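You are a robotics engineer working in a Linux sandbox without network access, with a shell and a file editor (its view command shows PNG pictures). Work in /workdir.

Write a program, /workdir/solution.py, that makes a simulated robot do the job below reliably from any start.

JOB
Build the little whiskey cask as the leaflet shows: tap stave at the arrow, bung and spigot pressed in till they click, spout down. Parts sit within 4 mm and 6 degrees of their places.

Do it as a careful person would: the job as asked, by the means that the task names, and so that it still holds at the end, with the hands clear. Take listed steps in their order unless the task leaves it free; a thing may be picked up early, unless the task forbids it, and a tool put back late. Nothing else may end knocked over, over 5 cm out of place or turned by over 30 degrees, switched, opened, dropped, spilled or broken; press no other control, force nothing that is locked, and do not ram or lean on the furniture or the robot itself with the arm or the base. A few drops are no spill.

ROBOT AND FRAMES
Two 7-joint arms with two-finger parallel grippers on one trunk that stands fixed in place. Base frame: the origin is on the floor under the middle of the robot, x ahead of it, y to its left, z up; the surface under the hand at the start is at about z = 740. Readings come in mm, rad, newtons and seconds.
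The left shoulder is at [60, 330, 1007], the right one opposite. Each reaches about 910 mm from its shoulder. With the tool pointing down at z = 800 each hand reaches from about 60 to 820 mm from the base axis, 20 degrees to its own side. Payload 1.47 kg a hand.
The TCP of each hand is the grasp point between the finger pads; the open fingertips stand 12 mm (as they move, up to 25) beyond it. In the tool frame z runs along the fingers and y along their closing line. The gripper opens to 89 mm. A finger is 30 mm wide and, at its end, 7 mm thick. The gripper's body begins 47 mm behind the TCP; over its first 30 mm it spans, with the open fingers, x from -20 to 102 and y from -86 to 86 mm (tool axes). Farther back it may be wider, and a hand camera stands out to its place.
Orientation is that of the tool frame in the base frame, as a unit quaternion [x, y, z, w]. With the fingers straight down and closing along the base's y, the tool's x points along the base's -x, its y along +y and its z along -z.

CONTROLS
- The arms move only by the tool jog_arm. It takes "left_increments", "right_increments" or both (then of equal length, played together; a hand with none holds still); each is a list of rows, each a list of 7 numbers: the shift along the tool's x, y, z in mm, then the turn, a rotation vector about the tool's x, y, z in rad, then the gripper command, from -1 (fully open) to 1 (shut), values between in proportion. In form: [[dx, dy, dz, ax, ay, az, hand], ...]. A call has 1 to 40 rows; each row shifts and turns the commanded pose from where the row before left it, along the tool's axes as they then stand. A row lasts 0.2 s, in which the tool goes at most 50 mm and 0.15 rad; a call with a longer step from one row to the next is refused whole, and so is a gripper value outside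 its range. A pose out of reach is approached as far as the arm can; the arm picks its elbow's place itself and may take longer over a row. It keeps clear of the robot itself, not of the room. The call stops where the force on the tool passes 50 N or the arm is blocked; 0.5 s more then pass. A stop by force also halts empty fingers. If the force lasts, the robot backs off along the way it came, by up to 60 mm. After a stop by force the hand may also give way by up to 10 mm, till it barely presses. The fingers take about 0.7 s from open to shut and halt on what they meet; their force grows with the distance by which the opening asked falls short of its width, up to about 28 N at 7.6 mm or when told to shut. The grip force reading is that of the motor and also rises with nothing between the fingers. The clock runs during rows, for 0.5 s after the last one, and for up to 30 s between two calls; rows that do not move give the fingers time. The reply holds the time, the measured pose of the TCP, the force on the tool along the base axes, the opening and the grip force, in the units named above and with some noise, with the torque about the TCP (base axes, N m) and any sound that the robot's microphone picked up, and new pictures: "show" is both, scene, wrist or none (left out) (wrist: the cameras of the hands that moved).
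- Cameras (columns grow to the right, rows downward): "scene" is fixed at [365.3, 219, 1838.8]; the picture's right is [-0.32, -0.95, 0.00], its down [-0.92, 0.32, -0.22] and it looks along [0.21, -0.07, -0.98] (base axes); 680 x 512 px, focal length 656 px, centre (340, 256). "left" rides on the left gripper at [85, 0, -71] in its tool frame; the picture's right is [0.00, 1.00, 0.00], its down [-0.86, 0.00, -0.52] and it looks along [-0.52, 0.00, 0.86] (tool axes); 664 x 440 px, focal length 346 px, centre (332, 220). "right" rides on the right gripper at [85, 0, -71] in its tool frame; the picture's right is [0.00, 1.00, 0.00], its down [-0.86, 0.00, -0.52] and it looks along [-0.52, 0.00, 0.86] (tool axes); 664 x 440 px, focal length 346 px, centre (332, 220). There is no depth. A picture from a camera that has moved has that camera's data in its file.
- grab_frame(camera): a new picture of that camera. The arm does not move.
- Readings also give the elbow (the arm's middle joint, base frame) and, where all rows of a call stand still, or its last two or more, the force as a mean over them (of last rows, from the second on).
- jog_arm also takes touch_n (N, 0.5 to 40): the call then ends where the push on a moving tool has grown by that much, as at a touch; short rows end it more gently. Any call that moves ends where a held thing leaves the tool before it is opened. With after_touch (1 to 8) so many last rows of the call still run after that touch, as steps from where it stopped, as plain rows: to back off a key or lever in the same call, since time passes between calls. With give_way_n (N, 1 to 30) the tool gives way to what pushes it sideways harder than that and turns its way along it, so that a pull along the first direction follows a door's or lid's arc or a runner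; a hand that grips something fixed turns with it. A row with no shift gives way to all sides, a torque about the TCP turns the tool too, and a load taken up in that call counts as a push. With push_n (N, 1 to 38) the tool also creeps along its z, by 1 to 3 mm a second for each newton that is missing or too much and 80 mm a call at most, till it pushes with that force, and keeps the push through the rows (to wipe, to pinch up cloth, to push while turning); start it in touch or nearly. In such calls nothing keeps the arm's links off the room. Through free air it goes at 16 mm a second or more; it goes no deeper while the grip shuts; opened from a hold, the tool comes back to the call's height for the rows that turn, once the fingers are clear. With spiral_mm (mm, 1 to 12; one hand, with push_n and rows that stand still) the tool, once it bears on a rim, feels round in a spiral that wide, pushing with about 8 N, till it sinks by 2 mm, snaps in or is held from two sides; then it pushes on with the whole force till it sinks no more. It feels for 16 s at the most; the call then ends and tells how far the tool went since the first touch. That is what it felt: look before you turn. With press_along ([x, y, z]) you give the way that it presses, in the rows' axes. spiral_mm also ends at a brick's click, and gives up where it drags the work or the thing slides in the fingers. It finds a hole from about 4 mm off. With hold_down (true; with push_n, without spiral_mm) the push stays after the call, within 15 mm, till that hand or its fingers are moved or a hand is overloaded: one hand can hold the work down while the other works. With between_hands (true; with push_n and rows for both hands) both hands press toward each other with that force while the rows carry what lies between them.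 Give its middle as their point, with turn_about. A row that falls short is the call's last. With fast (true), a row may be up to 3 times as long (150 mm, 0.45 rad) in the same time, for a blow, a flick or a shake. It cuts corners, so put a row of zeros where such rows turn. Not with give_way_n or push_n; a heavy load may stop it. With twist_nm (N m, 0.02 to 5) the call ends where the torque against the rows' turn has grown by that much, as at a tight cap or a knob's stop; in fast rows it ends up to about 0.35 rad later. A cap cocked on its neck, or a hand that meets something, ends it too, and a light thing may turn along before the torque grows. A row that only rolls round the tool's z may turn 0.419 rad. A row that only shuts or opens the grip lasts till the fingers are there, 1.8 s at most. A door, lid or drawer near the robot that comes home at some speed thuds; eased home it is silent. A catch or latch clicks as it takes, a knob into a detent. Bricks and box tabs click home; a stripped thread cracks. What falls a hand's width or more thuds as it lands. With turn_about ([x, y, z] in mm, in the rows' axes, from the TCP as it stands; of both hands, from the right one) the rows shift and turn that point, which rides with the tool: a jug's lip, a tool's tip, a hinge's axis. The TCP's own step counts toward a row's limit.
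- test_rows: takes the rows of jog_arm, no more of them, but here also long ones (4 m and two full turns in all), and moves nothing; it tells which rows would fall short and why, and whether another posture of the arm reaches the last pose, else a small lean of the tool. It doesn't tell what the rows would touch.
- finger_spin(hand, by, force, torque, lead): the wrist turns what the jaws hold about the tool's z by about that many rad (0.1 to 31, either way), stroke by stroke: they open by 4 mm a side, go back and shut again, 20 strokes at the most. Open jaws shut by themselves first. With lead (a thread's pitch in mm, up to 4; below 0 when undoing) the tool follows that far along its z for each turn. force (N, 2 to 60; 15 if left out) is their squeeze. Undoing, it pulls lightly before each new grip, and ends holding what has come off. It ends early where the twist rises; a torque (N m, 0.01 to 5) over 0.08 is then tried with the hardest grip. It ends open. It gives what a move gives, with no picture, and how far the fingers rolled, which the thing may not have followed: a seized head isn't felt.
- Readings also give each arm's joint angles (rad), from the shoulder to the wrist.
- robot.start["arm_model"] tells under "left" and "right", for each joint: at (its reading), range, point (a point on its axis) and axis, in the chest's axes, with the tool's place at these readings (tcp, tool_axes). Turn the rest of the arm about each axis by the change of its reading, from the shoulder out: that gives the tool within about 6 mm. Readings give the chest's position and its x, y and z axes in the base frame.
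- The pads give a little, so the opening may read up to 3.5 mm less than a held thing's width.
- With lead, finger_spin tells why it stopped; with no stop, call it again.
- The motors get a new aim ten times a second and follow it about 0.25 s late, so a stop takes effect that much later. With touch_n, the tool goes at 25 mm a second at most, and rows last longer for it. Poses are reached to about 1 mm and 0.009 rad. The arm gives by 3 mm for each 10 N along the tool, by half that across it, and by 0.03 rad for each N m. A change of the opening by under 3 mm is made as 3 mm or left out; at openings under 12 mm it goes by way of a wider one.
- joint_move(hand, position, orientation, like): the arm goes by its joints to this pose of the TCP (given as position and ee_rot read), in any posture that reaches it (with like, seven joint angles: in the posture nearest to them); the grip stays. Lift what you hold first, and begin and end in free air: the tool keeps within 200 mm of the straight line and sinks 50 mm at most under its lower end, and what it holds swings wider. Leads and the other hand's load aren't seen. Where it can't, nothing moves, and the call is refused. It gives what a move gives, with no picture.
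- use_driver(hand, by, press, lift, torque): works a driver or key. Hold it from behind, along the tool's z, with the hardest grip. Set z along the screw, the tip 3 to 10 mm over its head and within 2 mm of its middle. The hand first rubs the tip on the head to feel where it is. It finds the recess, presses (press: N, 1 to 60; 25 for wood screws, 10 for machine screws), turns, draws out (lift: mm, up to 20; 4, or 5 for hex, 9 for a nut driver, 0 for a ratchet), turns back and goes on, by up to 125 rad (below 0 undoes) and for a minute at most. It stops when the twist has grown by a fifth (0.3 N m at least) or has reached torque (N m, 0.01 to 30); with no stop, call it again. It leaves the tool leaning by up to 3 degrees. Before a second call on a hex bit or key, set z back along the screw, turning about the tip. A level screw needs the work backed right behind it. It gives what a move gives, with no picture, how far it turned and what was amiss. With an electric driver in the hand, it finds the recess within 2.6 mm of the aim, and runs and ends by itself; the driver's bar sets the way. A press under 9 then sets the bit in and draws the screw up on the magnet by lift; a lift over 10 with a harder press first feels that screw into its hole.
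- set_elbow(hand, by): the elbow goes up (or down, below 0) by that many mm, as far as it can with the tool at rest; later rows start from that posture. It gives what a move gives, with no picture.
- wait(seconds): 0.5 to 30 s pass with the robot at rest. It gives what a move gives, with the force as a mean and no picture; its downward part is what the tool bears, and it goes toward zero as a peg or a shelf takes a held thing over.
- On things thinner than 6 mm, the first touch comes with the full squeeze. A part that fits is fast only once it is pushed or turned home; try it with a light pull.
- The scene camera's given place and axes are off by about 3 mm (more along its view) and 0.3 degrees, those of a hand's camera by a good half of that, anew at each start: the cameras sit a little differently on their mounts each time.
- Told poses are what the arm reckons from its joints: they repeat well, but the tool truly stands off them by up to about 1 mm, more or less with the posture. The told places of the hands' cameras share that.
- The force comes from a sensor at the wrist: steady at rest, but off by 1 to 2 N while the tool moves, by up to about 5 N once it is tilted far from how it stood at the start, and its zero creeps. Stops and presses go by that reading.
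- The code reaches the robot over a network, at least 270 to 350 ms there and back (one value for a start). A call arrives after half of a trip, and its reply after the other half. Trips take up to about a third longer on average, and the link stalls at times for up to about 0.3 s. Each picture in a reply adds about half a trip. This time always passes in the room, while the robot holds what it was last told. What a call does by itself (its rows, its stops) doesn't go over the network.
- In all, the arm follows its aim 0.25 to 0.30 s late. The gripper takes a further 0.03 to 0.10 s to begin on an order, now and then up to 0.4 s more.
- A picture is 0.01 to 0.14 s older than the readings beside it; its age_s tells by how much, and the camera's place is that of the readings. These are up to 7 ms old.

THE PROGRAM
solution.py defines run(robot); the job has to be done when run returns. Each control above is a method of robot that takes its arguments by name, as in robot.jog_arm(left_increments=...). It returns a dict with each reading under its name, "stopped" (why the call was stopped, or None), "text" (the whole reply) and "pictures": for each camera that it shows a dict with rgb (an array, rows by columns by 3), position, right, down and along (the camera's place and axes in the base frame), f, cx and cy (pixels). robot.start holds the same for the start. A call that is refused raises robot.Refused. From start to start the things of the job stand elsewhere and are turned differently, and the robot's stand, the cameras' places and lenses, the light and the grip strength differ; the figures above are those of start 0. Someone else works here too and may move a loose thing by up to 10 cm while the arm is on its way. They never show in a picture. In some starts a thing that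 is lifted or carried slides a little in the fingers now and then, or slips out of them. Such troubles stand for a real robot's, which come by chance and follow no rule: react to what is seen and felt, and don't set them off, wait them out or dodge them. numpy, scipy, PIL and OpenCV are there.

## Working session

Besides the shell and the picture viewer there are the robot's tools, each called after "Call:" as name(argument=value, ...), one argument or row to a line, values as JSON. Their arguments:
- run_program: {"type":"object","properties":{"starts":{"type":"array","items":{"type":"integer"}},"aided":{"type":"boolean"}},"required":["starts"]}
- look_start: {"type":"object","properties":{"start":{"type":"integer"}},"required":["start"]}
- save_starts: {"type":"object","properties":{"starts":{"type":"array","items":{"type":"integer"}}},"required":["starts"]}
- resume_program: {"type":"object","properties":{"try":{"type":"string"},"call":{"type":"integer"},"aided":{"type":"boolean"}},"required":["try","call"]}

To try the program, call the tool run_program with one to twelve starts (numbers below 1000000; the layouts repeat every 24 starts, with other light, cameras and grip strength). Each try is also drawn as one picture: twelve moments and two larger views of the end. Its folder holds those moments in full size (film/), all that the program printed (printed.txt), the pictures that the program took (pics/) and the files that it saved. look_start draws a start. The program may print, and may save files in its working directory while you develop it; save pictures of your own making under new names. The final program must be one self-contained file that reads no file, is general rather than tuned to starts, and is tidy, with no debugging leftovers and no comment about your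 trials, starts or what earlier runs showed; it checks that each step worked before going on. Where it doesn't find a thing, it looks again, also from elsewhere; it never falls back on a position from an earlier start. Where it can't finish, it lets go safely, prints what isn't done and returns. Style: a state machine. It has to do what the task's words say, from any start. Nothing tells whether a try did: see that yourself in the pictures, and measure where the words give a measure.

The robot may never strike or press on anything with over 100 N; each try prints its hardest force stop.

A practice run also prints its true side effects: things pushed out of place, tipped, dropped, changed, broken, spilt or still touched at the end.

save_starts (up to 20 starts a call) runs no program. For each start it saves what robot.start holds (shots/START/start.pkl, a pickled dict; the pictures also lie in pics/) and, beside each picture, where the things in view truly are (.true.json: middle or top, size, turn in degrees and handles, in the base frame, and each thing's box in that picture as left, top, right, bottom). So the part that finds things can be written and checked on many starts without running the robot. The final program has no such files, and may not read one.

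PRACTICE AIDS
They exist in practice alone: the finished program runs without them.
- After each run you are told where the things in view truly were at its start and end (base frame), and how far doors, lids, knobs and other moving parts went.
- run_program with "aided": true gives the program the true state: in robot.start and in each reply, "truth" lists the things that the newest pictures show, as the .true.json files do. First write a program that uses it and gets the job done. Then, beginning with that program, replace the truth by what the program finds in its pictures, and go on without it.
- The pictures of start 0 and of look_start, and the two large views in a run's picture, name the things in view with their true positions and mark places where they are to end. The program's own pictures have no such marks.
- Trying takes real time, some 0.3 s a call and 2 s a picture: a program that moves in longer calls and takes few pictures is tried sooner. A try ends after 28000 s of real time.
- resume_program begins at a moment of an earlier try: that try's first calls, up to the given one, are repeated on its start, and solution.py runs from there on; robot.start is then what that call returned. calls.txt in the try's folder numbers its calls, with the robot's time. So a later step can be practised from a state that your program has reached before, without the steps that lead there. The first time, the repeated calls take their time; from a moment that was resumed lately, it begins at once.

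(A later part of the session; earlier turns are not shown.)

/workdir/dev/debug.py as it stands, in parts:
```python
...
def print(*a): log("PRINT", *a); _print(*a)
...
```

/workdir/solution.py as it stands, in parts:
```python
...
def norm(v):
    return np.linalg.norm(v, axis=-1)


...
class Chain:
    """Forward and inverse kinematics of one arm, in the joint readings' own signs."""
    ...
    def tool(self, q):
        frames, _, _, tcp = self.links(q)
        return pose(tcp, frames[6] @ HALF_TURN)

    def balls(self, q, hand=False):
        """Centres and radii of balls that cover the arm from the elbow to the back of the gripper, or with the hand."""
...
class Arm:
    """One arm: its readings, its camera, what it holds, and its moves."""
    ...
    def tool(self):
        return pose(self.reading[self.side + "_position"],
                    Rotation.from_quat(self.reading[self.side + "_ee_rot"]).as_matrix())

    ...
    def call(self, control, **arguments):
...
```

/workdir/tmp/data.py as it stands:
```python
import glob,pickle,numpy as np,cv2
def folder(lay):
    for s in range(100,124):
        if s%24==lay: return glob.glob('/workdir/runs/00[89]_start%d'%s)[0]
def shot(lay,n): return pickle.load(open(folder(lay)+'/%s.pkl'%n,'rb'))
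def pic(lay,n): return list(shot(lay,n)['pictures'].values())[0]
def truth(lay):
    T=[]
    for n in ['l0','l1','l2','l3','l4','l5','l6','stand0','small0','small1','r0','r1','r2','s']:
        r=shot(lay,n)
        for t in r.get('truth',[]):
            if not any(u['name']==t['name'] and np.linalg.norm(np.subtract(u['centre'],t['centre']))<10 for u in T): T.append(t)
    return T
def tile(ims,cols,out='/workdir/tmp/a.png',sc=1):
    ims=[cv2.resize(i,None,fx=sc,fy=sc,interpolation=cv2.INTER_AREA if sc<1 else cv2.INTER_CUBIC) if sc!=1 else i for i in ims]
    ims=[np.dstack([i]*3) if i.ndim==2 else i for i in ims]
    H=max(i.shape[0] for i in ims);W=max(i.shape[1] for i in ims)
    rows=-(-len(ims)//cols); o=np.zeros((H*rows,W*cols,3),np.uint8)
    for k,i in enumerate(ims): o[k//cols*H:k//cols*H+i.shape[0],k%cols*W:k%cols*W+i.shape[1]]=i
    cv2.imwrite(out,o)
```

```bash
cd /workdir; cut -c1-200 runs/030_start484/printed.txt | head -40; cat tmp/t37.py; cat src/30_find.py
```

```text
take: the oak stave isn't between the fingers as it should be
take: the oak stave slipped out of the left hand
choose: no oak stave can be taken
choose: no oak stave can be taken
choose: no oak stave can be taken
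choose: no oak stave can be taken
choose: no oak stave can be taken
choose: no oak stave can be taken
choose: no oak stave can be taken
choose: no oak stave can be taken
choose: no oak stave can be taken
choose: no oak stave can be taken
choose: no oak stave can be taken
choose: no oak stave can be taken
Not done: oak stave, iron hoop, copper hoop, brass hoop, head, bung, spigot
from pv import *
P=pics('030_start484');V=[pview(f) for n,f in P if n>=P[-1][0]-75]
p=np.array([431,568,748.]);ims=[]
for v in V:
    u=v.project(apply(pose(p),grid((-60,0,60),[0],[0])));ins=v.inside(u)*sample(v.open,u)
    if ins.any():
        print(v.name,v.eye.round(),u[1].round(),ins);im=v.rgb[...,::-1].copy();cv2.circle(im,tuple(u[1].astype(int).tolist()),30,(0,255,0),1);ims.append(im)
cv2.imwrite('o.png',cv2.resize(np.hstack(ims[:3]),None,fx=.66,fy=.66))
names=[v.name for v in V];print(names)
# ---------------------------------------------------------------- finding things

ANY = (-9, 9)
OAK = ((0.055, 0.5), (-0.08, 9), ANY)
PALE_OAK = ((0.035, 0.25), (-0.1, 0.25), ANY)
GREY = ((-9, -0.06), (-9, -0.15), (-9, 1.6))
UMBER = ((-0.11, 0.14), (-9, -0.07), (-9, 1.6))
PAPER = ((-9, -0.04), (-9, -0.1), (0.6, 9))
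IRON = ((-9, 0.08), (-9, 0.15), ANY, (-9, 0.8))
COPPER = ((0.15, 9), (0.03, 9), ANY)
BRASS = ((-0.1, 0.3), (0.22, 9), ANY)
BOSS_BRASS = ((-0.1, 0.3), (0.4, 9), ANY)
LABEL = ((-0.2, 0.3), (0.12, 9), ANY)
WALNUT = ((0.04, 0.45), (-9, 0.12), ANY, ANY, (0.12, 9))
QUARTERS = [turn(2, k * np.pi / 2) for k in range(4)]


class Kind:
    """What a thing looks like: its shape, a rough outline for searching, and points of its core with their colour.

    rests are the poses in which it stands on the bench; a loose thing may also lie any other way.
    """

    def __init__(self, name, shape, rough, colour, core, rests=(SAME,), flips=(SAME,), loose=True, cell=4.0):
        self.name, self.shape, self.rough, self.colour = name, shape, rough, colour
        self.core, self.rests, self.flips = np.array(core, np.float32), np.array(rests), flips
        self.loose, self.cell = loose, cell
        self.family = name.split()[-1]
        self.round = self.family in ("hoop", "head", "bung")
        self.slack = FREE if loose else FLAT
        self.box = np.array([shape.corners.min(0), shape.corners.max(0)])
        self.size = norm(self.box[1] - self.box[0])

    def skin(self):
        """Points all over the surface, closely enough spaced to keep a finger clear of it."""
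        return surface_points(self.shape.quads, 2.0 if self.size < 400 else 7.0)

    def dots(self):
        """Fewer of them, enough for the gripper's body and the arm."""
        return thinned(self.skin, 6.0)

    def tree(self):
        return cKDTree(self.skin)


class Thing:
    """A thing of a kind at a pose, with the share of its edges that the pictures bore out."""

    def __init__(self, kind, t, score=0.0):
        self.kind, self.pose, self.score = kind, t, score
        self.laid = False  # whether the robot has laid it down where it is
        self.plain = False  # whether a stave is known not to be the tap stave

    @property
    def middle(self):
        return apply(self.pose, self.kind.box.mean(0))

    @property
    def quads(self):
        return self.kind.shape.placed(self.pose)

    @property
    def core(self):
        return apply(self.pose, self.kind.core)

    @property
    def skin(self):
        return apply(self.pose, self.kind.skin)

    @property
    def dots(self):
        return apply(self.pose, self.kind.dots)

    @property
    def tilt(self):
        return np.arccos(np.clip(self.pose[2, 2], -1, 1))


def surface_points(quads, spacing):
    points = []
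    for a, b, c, d in quads:
        u, v = grid(*(np.linspace(0, 1, int(length / spacing) + 2)
                      for length in (max(norm(b - a), norm(c - d)), max(norm(d - a), norm(c - b))))).T[..., None]
        points.append((a + (b - a) * u) * (1 - v) + (d + (c - d) * u) * v)
    return thinned(np.concatenate(points), spacing / 2)


def thinned(points, cell):
    return points[np.unique(np.floor(points / cell).astype(np.int64) @ (1, 4099, 4099 ** 2), return_index=True)[1]]


def quads_of(things):
    return np.concatenate([np.zeros((0, 4, 3))] + [thing.quads for thing in things])


def hoop_kind(name, radius, colour):
    return Kind(name, Shape(hoop_rings(radius), spacing=7), Shape(hoop_rings(radius, 16), spacing=25), colour,
                ring(radius - 1.2, 6.3, 12), cell=3.0)


def stave_kind(name, shape):
    return Kind(name, shape, Shape(block((-20.5, 20.5), (-7.5, 3.5), (-62.5, 62.5)), spacing=18), OAK,
                grid((-13, 13), [-2], (-54, 54, 0, -27, 27)),
                rests=[pose(8.5 * Z, about(0, np.pi / 2)), pose(6 * Z, about(0, -np.pi / 2)), pose(65 * Z)],
                flips=(SAME, turn(1, np.pi), pose(-4 * Y) @ turn(2, np.pi), pose(-4 * Y) @ turn(0, np.pi)))


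KINDS = {kind.name: kind for kind in (
    Kind("stand", STAND, Shape(block((-69, 94), (-69, 69), (10, 11)), lathe([(45.9, 41), (45.9, 41.6)], 8), spacing=16),
         GREY, np.r_[grid((-60, 60, 84), (-58, 58), [11]), ring(55, 38, 6)], flips=QUARTERS, loose=False, cell=6.0),
    Kind("rack", RACK, Shape(block((-100, 100), (-106, 106), (5, 6)),
                             *(block((x - 11, x + 11), (y - 26, y + 26), (20, 21)) for x, y in SOCKETS), spacing=30),
         UMBER, grid((-88, 88, -40, 40), (-94, 94, -30, 30), [6]), flips=QUARTERS, loose=False, cell=6.0),
    Kind("holder", HOLDER,
         Shape(block((-29.5, 29.5), (-49.5, 49.5), (4, 5)), lathe([(8.5, 21), (8.5, 22)], 8) - 28 * Y, spacing=10),
         UMBER, grid((-23, 23), (-43, 43, 0), [5]), flips=(SAME, turn(2, np.pi)), loose=False),
    Kind("leaflet", LEAFLET, LEAFLET, PAPER,
         [(-96 + 0.581 * (z - 4), y, z) for z in (9, 70, 130) for y in (-204, 204, 0)],
         flips=[pose(by * Y) for by in range(-108, 109, 9)], loose=False, cell=6.0),
    stave_kind("oak stave", STAVE),
    stave_kind("tap stave", TAP_STAVE),
    hoop_kind("iron hoop", 60.5, IRON),
    hoop_kind("copper hoop", 57.8, COPPER),
    hoop_kind("brass hoop", 55.2, BRASS),
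    Kind("head", HEAD,
         Shape(lathe([(52.4, 9), (52.4, 14), (15.9, 14), (15.9, 28.3), (8, 28.3), (8, 25)], 12), spacing=27), PALE_OAK,
         np.r_[ring(43, 11, 8), ring(13, 12, 3)], rests=[SAME, pose(28.3 * Z, about(0, np.pi))],
         flips=(SAME, pose(22 * Z) @ turn(0, np.pi))),
    Kind("bung", BUNG, Shape(lathe([(7.4, -13.5), (7.4, 0), (11.7, 0), (11.7, 14)], 8), spacing=7), WALNUT,
         np.r_[ring(8, 4, 3), ring(-8, 10, 3)],
         rests=[pose(11.7 * Z, about(0, np.pi / 2)), pose(15 * Z, about(0, np.pi)), pose(22 * Z)],
         flips=(SAME, turn(0, np.pi), pose(14 * Z) @ turn(0, np.pi)), cell=2.5),
    Kind("spigot", SPIGOT, Shape(block((-27, 0), (-7.3, 7.3), (-7.2, 7.2)), block((0, 17), (-3.6, 3.6), (-3.6, 3.6)),
                                 block((-26, -5), (-2.7, 2.7), (14, 21)), spacing=7), BRASS,
         [(-22, 0, 0), (12, 0, 0), (-5, 4, -2), (-5, -4, -2), (-20, 4, -2), (-20, -4, -2)],
         rests=[pose(35 * Z), pose(7.8 * Z, about(0, np.pi / 2)), pose(7.8 * Z, about(0, -np.pi / 2))],
         flips=[turn(0, k * np.pi / 2) for k in range(4)], cell=2.5),
)}


class Hull:
    """The cells of a box that have the kind's colour in all views in which no known stave hides them."""

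    def __init__(self, kind, views, low, high, known=(), crowded=False):
        self.low, self.cell, self.crowded = np.asarray(low, np.float32), kind.cell, crowded
        self.count = np.ceil((np.asarray(high) - low) / self.cell).astype(int) + 1
        self.values, layers = np.zeros(self.count, np.float32), [self.layers(kind, v, known) for v in views]
        for first in range(0, self.count[0], 16):
            slab = (min(16, self.count[0] - first), *self.count[1:])
            index = np.indices(slab, np.int16).reshape(3, -1).T + np.int16((first, 0, 0))
            doubt, seen = np.zeros((2, len(index)), np.float32)
            for v, image in zip(views, layers):
                cells = self.low + index * np.float32(self.cell)
                values = sample(image, v.project(cells))
                values *= values[:, 2:] * norm(cells - v.eye.astype(np.float32))[:, None] < 1
                keep = doubt + values[:, 0] < 2.5
                index, doubt, seen = index[keep], (doubt + values[:, 0])[keep], (seen + values[:, 1])[keep]
            self.values[tuple(index.T)] = np.exp(-doubt * 3 / np.clip(seen, 1, 4)) * (seen > min(2, len(views)) - 0.5)
        self.points = (self.low + np.argwhere(self.values > 0.6) * self.cell).astype(np.float32)
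        self.explain(kind, views, known)

    @staticmethod
    def layers(kind, view, known):
        """Per pixel: what speaks against the colour, whether it shows the room, and 1 / distance of a known stave."""
        misfit = cv2.erode(view.misfit(kind.colour), np.ones((3, 3), np.uint8))
        behind = np.zeros_like(misfit)
        for thing in sorted(known, key=lambda thing: -norm(thing.middle - view.eye)):
            if thing.kind.family == "stave":
                behind[view.mask(thing.quads, 2)] = 1 / (norm(thing.middle - view.eye) + 35)
        return cv2.merge([misfit, view.open, behind])

    def explain(self, kind, views, known):
        """Keeps as points only the cells whose colour the known things don't account for in two views.

        With crowded, it drops only the cells that lie right at the known things.
        """
        if self.crowded:
            tree = cKDTree(np.concatenate([thing.dots for thing in known]))
            self.points = self.points[tree.query(self.points, distance_upper_bound=7)[0] > 6]
            return
        bare = np.zeros(len(self.points))
        cover = quads_of([thing for thing in known if thing.kind.name not in ("rack", "holder")])
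        for v in views:
            own = (v.misfit(kind.colour) < 0.3) & (v.open > 0) & ~v.mask(cover, 3)
            bare += sample(own.astype(np.float32), v.project(self.points))
        self.points = self.points[bare > min(2, len(views)) - 0.5]

    def solid_points(self):
        """The points that lie in a lump of some size."""
        near = cKDTree(self.points).query_ball_point(self.points, 3 * self.cell, return_length=True)
        return self.points[near > 60].astype(float)

    def at(self, points):
        index = np.round((points - self.low) / self.cell).astype(int)
        within = ((index >= 0) & (index < self.count)).all(-1)
        return self.values[tuple(np.clip(index, 0, self.count - 1).T)] * within


def seed_poses(kind, hull, random, count):
    """Random poses whose cores lie in the hull."""
    rests = kind.rests[random.integers(len(kind.rests), size=count)]
    r = about(2, random.uniform(-np.pi, np.pi, count)) @ rests[:, :3, :3]
    free = random.random(count) < 0.7 * kind.loose
    turns = random.normal(size=(free.sum(), 3)) * random.choice([0.15, 0.5, 1.5], (free.sum(), 1))
    r[free] = Rotation.from_rotvec(turns).as_matrix() @ r[free]
    r = r.astype(np.float32)
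    p = hull.points[random.integers(len(hull.points), size=count)] + random.uniform(-0.5, 0.5, (count, 3)) * kind.cell
    p -= np.einsum("nij,nj->ni", r, kind.core[random.integers(len(kind.core), size=count)])
    p[~free, 2] = TABLE + rests[~free, 2, 3]
    lack = np.zeros(count)
    for k, point in enumerate(kind.core):
        lack += 1 - hull.at(p + r @ point)
        keep = lack < 0.7 + (0.2 if kind.loose else 0.55) * k
        p, r, lack = p[keep], r[keep], lack[keep]
    return p.astype(np.float32), r, -lack


def merit(kind, p, r, views):
    """How well each of many poses matches the views, by rough outline and colour."""
    if len(p) > 1500:
        return np.concatenate([merit(kind, p[k:k + 1500], r[k:k + 1500], views) for k in range(0, len(p), 1500)])
    rough = kind.rough
    level = np.sum(rough.normals * rough.points, axis=2)[:, None]
    turned = r.transpose(0, 2, 1)
    points = p[:, None] + rough.points.astype(np.float32) @ turned
    ahead = points + rough.tangents.astype(np.float32) @ turned
    core = p[:, None] + kind.core @ turned
    edge, shown, misfit, seen = np.zeros((4, len(p)))
    for v in views:
        values = sample(cv2.merge([v.misfit(kind.colour), v.open]), v.project(core)).sum(1)
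        misfit += values[:, 0]
        seen += values[:, 1]
        k = np.flatnonzero(values[:, 1] > 1)
        facing = np.einsum("nj,nji->ni", v.eye - p[k], r[k]) @ rough.normals.transpose(0, 2, 1) > level
        i, j = np.nonzero((facing[0] != facing[1]) & rough.convex)
        uv = v.project(points[k[i], j])
        along = v.project(ahead[k[i], j]) - uv
        weights = rough.weights[j] * sample(v.open, uv) * norm(along)
        uv[:, 1] += v.size[1] * (np.round(bearing(along) * 8 / np.pi) % 8)
        edge += np.bincount(k[i], weights * sample(v.nearness, uv) / 255, len(p))
        shown += np.bincount(k[i], weights, len(p))
    sunk = np.maximum(0, TABLE - 3 - points[..., 2].min(1))
    return edge / (shown + 10) - 0.8 * (misfit + 1) / (seen + 1) - 0.03 * sunk


def best_apart(p, scores, cell, each, most):
    """The indices of the best scores, with at most so many in each cell of space."""
    order = np.argsort(-scores)
    keys = np.floor(p[order] / cell).astype(np.int64) @ (1, 4099, 4099 ** 2)
    by_cell = np.argsort(keys, kind="stable")
    rank = np.empty(len(p), int)
    rank[by_cell] = np.arange(len(p)) - np.searchsorted(keys[by_cell], keys[by_cell])
    return order[rank < each][:most]


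def likely_poses(kind, views, hull, random, most):
    """The poses that a random search and some hill climbing leave over, best first."""
    count = int(np.clip(len(hull.points) * 100, 6e4, 5e5))
    p, r, scores = map(np.concatenate, zip(*(seed_poses(kind, hull, random, count // 6) for _ in range(6))))
    if not len(p):
        return []
    k = best_apart(p, scores, kind.size / 10, 40, 8000)
    p, r, scores = p[k], r[k], merit(kind, p[k], r[k], views)
    freedom = np.array([1, 1, 1, 1, 1, 1] if kind.loose else [1, 1, 0, 0, 0, 1])
    for reach, kept in zip((4, 4, 3, 3, 2, 2, 1.5, 1.5, 1, 1), (300, 200, 150, 120, 100, 80, 70, 60, 60, 60)):
        k = best_apart(p, scores, kind.size / 8, 4, kept)
        p, r, scores = p[k], r[k], scores[k]
        steps = random.normal(size=(len(p), 14, 6)) * freedom * (random.random((len(p), 14, 6)) < 0.5)
        steps *= reach * min(1, kind.size / 70) * np.r_[1, 1, 1, [3 / kind.size] * 3]
        steps[:, 0] = 0
        p = (p[:, None] + steps[..., :3]).reshape(-1, 3).astype(np.float32)
        r = (Rotation.from_rotvec(steps[..., 3:].reshape(-1, 3)).as_matrix() @ np.repeat(r, 14, 0)).astype(np.float32)
        scores = merit(kind, p, r, views)
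        k = scores.reshape(-1, 14).argmax(1) + 14 * np.arange(len(p) // 14)
        p, r, scores = p[k], r[k], scores[k]
    poses = []
    for k in np.argsort(-scores):
        t = pose(p[k], Rotation.from_matrix(r[k]).as_matrix())
        if len(poses) < most and all(gap(kind, t, other) > kind.size / 15 for other in poses):
            poses.append(t)
    return poses


def gap(kind, a, b):
    """How far the kind's core at one pose is from its core at another, whichever way round."""
    return norm(apply(a, kind.core)[:, None] - apply(b, kind.core)).min(1).mean()


def colour_share(colour, points, views, screens):
    """The share of the points that show the colour where nothing hides them."""
    misfit = seen = 0.0
    for v in views:
        uv = v.project(points[~v.hidden(points, screens)])
        misfit += sample(v.misfit(colour), uv).sum()
        seen += sample(v.open, uv).sum()
    return 1 - (misfit + 0.5) / (seen + 0.5)


def refined(kind, t, views, screens, slack=None, axes=np.eye(3), tint=0.0):
    """The thing at the pose that a fit from t reaches; its score counts edges and colour, of which tint is granted."""
    views = [v for v in views if v.inside(v.project(apply(t, kind.core))).any()]
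    fitted, share, total = fit(kind.shape, t, views, slack or kind.slack, screens=screens, axes=axes)
    thing = Thing(kind, fitted)
    height = apply(fitted, kind.shape.corners)[:, 2].min() - TABLE
    if height > -5:
        colour = colour_share(kind.colour, thing.core, views, screens)
        thing.score = share * total / (total + 15) * min(1, tint + 1.15 * colour)
        thing.pose = shifted(fitted, -height * Z) if height < 2 and slack is not IN_HAND else fitted
    return thing


def settled(kind, t, views, screens, tint=0.0):
    """The best fit near t, whichever way round; a weak one is tried again from poses around it."""
    best = max((refined(kind, t @ flip, views, screens, tint=tint) for flip in kind.flips),
               key=lambda thing: thing.score)
    random = np.random.default_rng(0)
    for k in range(12 * kind.loose):
        if best.score > 0.66:
            break
        jolt = nudged(SAME, random.normal(size=6) * (1.5, 1.5, 1.5, 0.03, 0.03, 0.2))
        thing = refined(kind, best.pose @ kind.flips[k % len(kind.flips)] @ jolt, views, screens, tint=tint)
        if thing.score > best.score:
            best = thing
    if kind.family == "hoop" and best.tilt > np.pi / 2:
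        best.pose = best.pose @ pose(kind.box[1, 2] * Z) @ turn(0, np.pi)
    if kind.round and np.sin(best.tilt) > 0.25:
        best.pose = pose(best.pose[:3, 3], frame(best.pose[:3, 2], np.cross(Z, best.pose[:3, 2])))
    return best


def overlap(a, b):
    """Whether two things would take up the same room."""
    filled = ((b.core[:, None] + b.core) / 2)[norm(b.core[:, None] - b.core) < 40]
    return (norm(a.core[:, None] - filled).min(1) < 8).sum() > 2 or norm(a.middle - b.middle) < 9


def find(kind, views, low, high, known=(), most=1, least=0.5, crowded=False):
    """Up to so many things of the kind in a box of space, besides the known things."""
    random = np.random.default_rng(len(known) + len(views))
    hull = Hull(kind, views, low, high, known, crowded)
    found, misses = [], 0
    while len(found) < most and misses < 3 and len(hull.points) > 3:
        others = list(known) + found
        tried = [refined(kind, t, views, quads_of(others))
                 for t in likely_poses(kind, views, hull, random, 6 + 2 * (most - len(found)))]
        before = len(found)
        tried.sort(key=lambda thing: -thing.score)
        for thing in tried:
            others = list(known) + found
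            if len(found) == most or thing.score < 0.75 * max(least, tried[0].score):
                break
            if not any(overlap(thing, other) for other in others if other.kind.loose):
                thing = settled(kind, thing.pose, views, quads_of(others))
                if thing.score > least and not any(overlap(thing, other) for other in others if other.kind.loose):
                    found.append(thing)
        misses += len(found) == before
        hull.explain(kind, views, list(known) + found)
    return found
```

View /workdir/runs/030_start485/film.png

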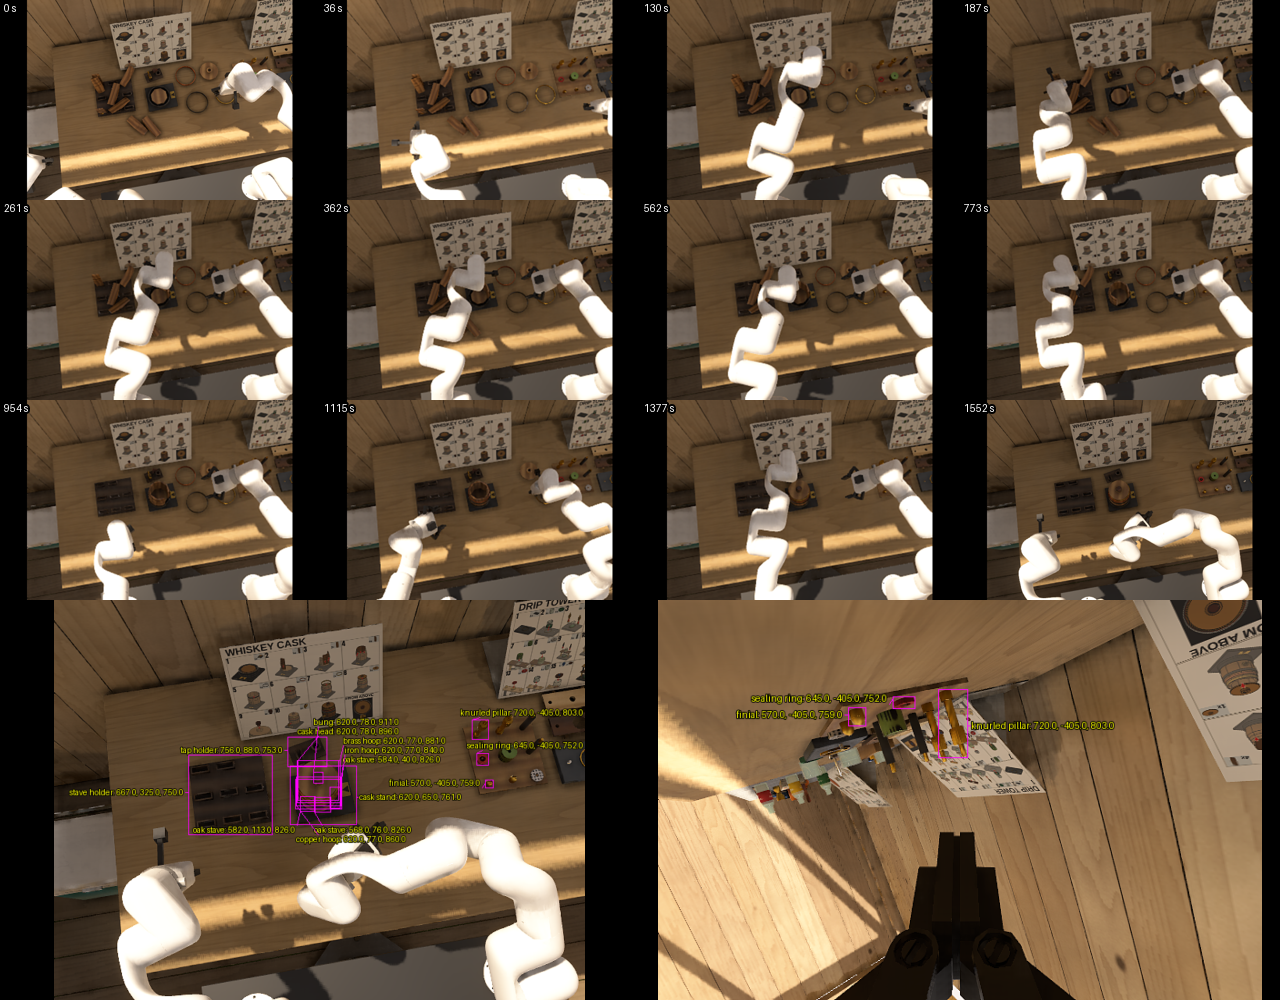

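```bash
cd /workdir; awk 'NR>=815 && NR<=866' runs/030_start485/calls.txt | awk '{printf "%s:%s:%s ", $1,$2,substr($4,1,4)}'; echo; ls runs/030_start485/pics | grep json | sort -n | tail -30 | tr '\n' ' '; cat dev/exp.py | head -40
```

```text
815:1381.0:jog_ 816:1382.7:jog_ 817:1383.1:grab 818:1387.5:join 819:1387.9:grab 820:1388.5:grab 821:1390.0:jog_ 822:1391.2:jog_ 823:1391.5:grab 824:1392.1:grab 825:1393.4:jog_ 826:1394.5:jog_ 827:1395.7:jog_ 828:1397.1:jog_ 829:1398.4:jog_ 830:1400.3:jog_ 831:1400.7:grab 832:1401.2:grab 833:1406.9:jog_ 834:1408.5:jog_ 835:1408.9:grab 836:1413.5:join 837:1413.8:grab 838:1417.9:jog_ 839:1419.0:jog_ 840:1420.4:jog_ 841:1422.9:jog_ 842:1424.2:jog_ 843:1426.4:jog_ 844:1427.7:jog_ 845:1428.1:grab 846:1431.1:join 847:1432.6:join 848:1435.6:join 849:1437.1:join 850:1440.0:join 851:1440.4:grab 852:1441.0:grab 853:1441.6:grab 854:1443.8:jog_ 855:1444.9:jog_ 856:1446.0:jog_ 857:1446.4:grab 858:1447.0:grab 859:1448.3:jog_ 860:1449.5:jog_ 861:1450.6:jog_ 862:1453.7:jog_ 863:1455.4:jog_ 864:1460.7:join 865:1462.8:join 866:1465.3:join 
818_right.json 819_left.json 823_right.json 824_left.json 834_right.json 835_left.json 863_left.json 865_left.json 867_left.json 869_left.json 878_right.json 880_right.json 881_left.json 884_right.json 885_left.json 892_right.json 893_left.json 896_left.json 898_left.json 906_right.json 912_right.json 913_right.json 914_left.json 918_right.json 919_left.json 943_right.json 944_right.json 945_left.json 949_right.json 950_left.json def exp(job, robot, real, state):
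    state = job.step("survey")
    if state != "choose": return state
    def force(thing, keep):
        ways, at_hand, seats = Planner.ways_down, Planner.at_hand, Planner.seats
        Planner.ways_down = lambda self, arm, th: [w for w in ways(self, arm, th) if keep(w[1][-1])]
        Planner.at_hand = lambda *a: False; Planner.seats = lambda *a: []
        plan = functools.partial(job.plan_any_grasp, job.left, thing, False)
        action = plan(); st = "choose"
        log("PRINT EXP", thing.kind.name, action and action.cost)
        if action is not None:
            job.hand, job.thing, job.plan, job.action = job.left, thing, plan, action
            st = "approach"
            while st in ("approach", "take", "set_down", "recover"):
                log("STATE", st); st = job.step(st)
        Planner.ways_down, Planner.at_hand, Planner.seats = ways, at_hand, seats
        return st
    kept = STANCES["stave"]; STANCES["stave"] = [(0.5, 0), (-0.5, 0)]
    for thing in job.all_of("tap stave"): force(thing, lambda t: (t @ BOSS)[2, 2] < -0.3)
    STANCES["stave"] = kept
    for thing in job.all_of("tap stave"): job.loose.remove(thing)
    for thing in job.all_of("stave"): thing.plain = False
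    job.troubles = 0
    log("PRINT EXP done")
    return "survey"
```

```bash
cd /workdir; cp solution.py tmp/solution_030.py; cat dev/build.py; cat > dev/probe.py <<'E'
np.set_printoptions(precision=2, suppress=True, linewidth=200)
def run(robot):
    r = dict(robot.start); r["pictures"] = {s: dict(position=np.zeros(3), along=Z, right=X) for s in ("left", "right")}
    L, R = Arm(robot, "left", r), Arm(robot, "right", r); L.other, R.other = R, L
    for a in (L, R): print(a.side, a.q, a.tool[:3, 3], a.tool[:3, 2], a.tool[:3, 0], a.width)
    def jm(a, q):
        t = a.chain.tool(q)
        try:
            s = a.call("joint_move", hand=a.side, position=t[:3, 3].tolist(), orientation=Rotation.from_matrix(t[:3, :3]).as_quat().tolist(), like=q.tolist())["stopped"]
            return "ok %s %s" % (s, np.abs(a.q - q).max().round(2))
        except Trouble as e: return str(e)[23:60]
    q0 = R.q
    for k in range(7):
        out = []
        for by in (0.12, -0.12):
            q = q0.copy(); q[k] += by
            res = jm(R, q); out.append(res)
            if res.startswith("ok"): out.append("back " + jm(R, q0))
        print(k, out)
E
python3 dev/build.py dev/probe.py; tail -5 solution.py
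```

```text
import glob,sys
def source(upto='99'):
    return ''.join(open(f).read() for f in sorted(glob.glob('/workdir/src/[0-9]*.py')) if f.split('/')[-1][:2]<=upto)
if __name__=='__main__':
    s=source().rstrip('\n')+'\n'
    for f in sys.argv[1:]: s+='\n\n'+open(f).read().replace('eval(open("/workdir/dev/conf.txt").read())',open('/workdir/dev/conf.txt').read().strip())
    open('/workdir/solution.py','w').write(s); print(len(s.splitlines()),'lines')
2914 lines
        for by in (0.12, -0.12):
            q = q0.copy(); q[k] += by
            res = jm(R, q); out.append(res)
            if res.startswith("ok"): out.append("back " + jm(R, q0))
        print(k, out)
```

Call:
resume_program(
  try="030_start485",
  call=893,
)

```text
start 485: the program ran to its end; ended at 1526 s after 18 calls; force stops 0; side effects: cask tap is still touched; picture: runs/031_start485/film.png
truly, at the start (base frame, mm): cask stand middle [620.0, 65.0, 761.0], turned 2.0 degrees; tap stave middle [578.0, 397.0, 808.0], turned -92.0 degrees; oak stave middle [463.0, 147.0, 748.0], turned -60.0 degrees; oak stave middle [483.0, 223.0, 748.0], turned 129.0 degrees; oak stave middle [727.0, 399.0, 807.0], turned -75.0 degrees; oak stave middle [676.0, 325.0, 769.0], turned 65.0 degrees; oak stave middle [606.0, 304.0, 767.0], turned -142.0 degrees; oak stave middle [754.0, 397.0, 809.0], turned -90.0 degrees; oak stave middle [771.0, 235.0, 764.0], turned -126.0 degrees; iron hoop middle [556.0, -129.0, 746.0], turned -67.0 degrees; copper hoop middle [722.0, -95.0, 746.0], turned -91.0 degrees; brass hoop middle [575.0, -296.0, 746.0], turned -7.0 degrees; cask head middle [727.0, -233.0, 754.0], turned 169.0 degrees; bung middle [782.0, 74.0, 757.0], turned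 -173.0 degrees; brass spigot middle [753.0, 111.0, 773.0], turned -78.0 degrees; finial middle [570.0, -405.0, 759.0], turned -90.0 degrees
truly, at the end (base frame, mm): cask stand middle [620.0, 65.0, 761.0], turned 2.0 degrees; tap stave middle [623.0, 24.0, 826.0], turned 3.0 degrees; oak stave middle [655.0, 115.0, 826.0], turned 138.0 degrees; oak stave middle [618.0, 129.0, 826.0], turned -178.0 degrees; oak stave middle [659.0, 43.0, 826.0], turned 49.0 degrees; oak stave middle [568.0, 76.0, 826.0], turned -89.0 degrees; oak stave middle [582.0, 113.0, 826.0], turned -133.0 degrees; oak stave middle [671.0, 80.0, 826.0], turned 93.0 degrees; iron hoop middle [620.0, 77.0, 840.0], turned -79.0 degrees; copper hoop middle [620.0, 77.0, 860.0], turned -60.0 degrees; brass hoop middle [620.0, 77.0, 881.0], turned 60.0 degrees; cask head middle [620.0, 77.0, 896.0], turned 166.0 degrees; bung middle [620.0, 78.0, 911.0], turned 129.0 degrees; brass spigot middle [626.0, -35.0, 832.0], turned 2.0 degrees; tap holder middle [756.0, 88.0, 753.0], turned -79.0 degrees; leaflet middle [916.0, 61.0, 873.0], turned -90.0 degrees
left [ 0.59  0.93  0.05  0.97 -0.14  1.29 -0.86] [626.3 -50.1 855.1] [ 0.02  0.1  -0.99] [ 0.04 -0.99 -0.1 ] 15.8
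right [ 0.16  0.95  1.19  1.85 -1.59  2.17 -0.22] [467.2 -46.  892.1] [ 0.59 -0.72 -0.36] [ 0.04  0.47 -0.88] 0.0
0 [' it found no way there; nothing moved', ' it found no way there; nothing moved']
1 ['ok None 0.07', 'back  it found no way there; nothing moved', ' it found no way there; nothing moved']
2 [' it found no way there; nothing moved', 'ok None 0.06', 'back  it found no way there; nothing moved']
3 ['ok None 0.07', 'back  it found no way there; nothing moved', ' it found no way there; nothing moved']
4 ['ok None 0.05', 'back  it found no way there; nothing moved', ' it found no way there; nothing moved']
5 [' it found no way there; nothing moved', ' it found no way there; nothing moved']
6 [' it found no way there; nothing moved', ' it found no way there; nothing moved']
```

```bash
cd /workdir; python3 dev/build.py; md5sum solution.py; cat > tmp/t38.py <<'E'
from lib import *
np.set_printoptions(precision=1, suppress=True, linewidth=200)
r={"chest position":[0,0,1007.2]}
L,R=Chain("left",r),Chain("right",r)
ql=np.array([0.59,0.93,0.05,0.97,-0.14,1.29,-0.86]);qr=np.array([0.16,0.95,1.19,1.85,-1.59,2.17,-0.22])
def gap(ql,qr):
    a,ra=L.balls(ql);b,rb=R.balls(qr);d=norm(a[:,None]-b)-ra[:,None]-rb
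    i,j=np.unravel_index(d.argmin(),d.shape);return d.min().round(1),int(i),int(j),a[i],b[j]
print(gap(ql,qr), L.tool(ql)[:3,3], R.tool(qr)[:3,3])
print(R.balls(qr)[0].T); print(L.balls(ql)[0].T)
for k in range(7):
    for by in (.12,-.12):
        q=qr.copy();q[k]+=by;c,rad_=R.balls(q);print(k,by,gap(ql,q)[:3],'low',(c[:,2]-rad_).min().round(),'trunk',(norm(c[:,:2]-(-20,0))-rad_).min().round())
E
cd tmp; timeout 100 python3 t38.py
```

```text
2893 lines
8f67d4d797e5cea820dcaa38824440da  solution.py
(np.float64(-17.1), 1, 10, array([ 279.8,  179.7, 1140.3]), array([ 305.7,   88.7, 1044.2])) [627.6 -45.6 854. ] [467.6 -45.9 894.7]
[[ 227.1  298.7  321.2  317.   343.6  370.2  343.7  334.2  324.7  315.2  305.7]
 [-268.5 -242.1 -182.   138.   105.6   73.1 -121.9  -69.2  -16.6   36.1   88.7]
 [1115.4 1161.8 1157.   986.9  970.6  954.4 1152.3 1125.3 1098.3 1071.2 1044.2]]
[[ 213.8  279.8  330.   622.9  623.7  624.5  380.2  425.9  471.7  517.4  563.1]
 [ 224.8  179.7  144.8  -71.8  -67.2  -62.5  110.    76.4   42.8    9.2  -24.4]
 [1100.4 1140.3 1160.4 1107.6 1062.9 1018.1 1180.5 1161.2 1141.8 1122.5 1103.2]]
0 0.12 (np.float64(-33.3), 1, 10) low 906.0 trunk 223.0
0 -0.12 (np.float64(-3.0), 7, 9) low 906.0 trunk 303.0
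1 0.12 (np.float64(11.7), 1, 10) low 862.0 trunk 268.0
1 -0.12 (np.float64(-44.4), 2, 10) low 951.0 trunk 253.0
2 0.12 (np.float64(-52.5), 1, 10) low 942.0 trunk 240.0
2 -0.12 (np.float64(19.8), 7, 9) low 874.0 trunk 286.0
3 0.12 (np.float64(4.3), 1, 10) low 882.0 trunk 230.0
3 -0.12 (np.float64(-41.8), 2, 10) low 932.0 trunk 290.0
4 0.12 (np.float64(-17.1), 1, 10) low 900.0 trunk 263.0
4 -0.12 (np.float64(-17.1), 1, 10) low 913.0 trunk 263.0
5 0.12 (np.float64(-17.1), 1, 10) low 911.0 trunk 263.0
5 -0.12 (np.float64(-17.1), 1, 10) low 903.0 trunk 263.0
6 0.12 (np.float64(-17.1), 1, 10) low 906.0 trunk 263.0
6 -0.12 (np.float64(-17.1), 1, 10) low 906.0 trunk 263.0
```

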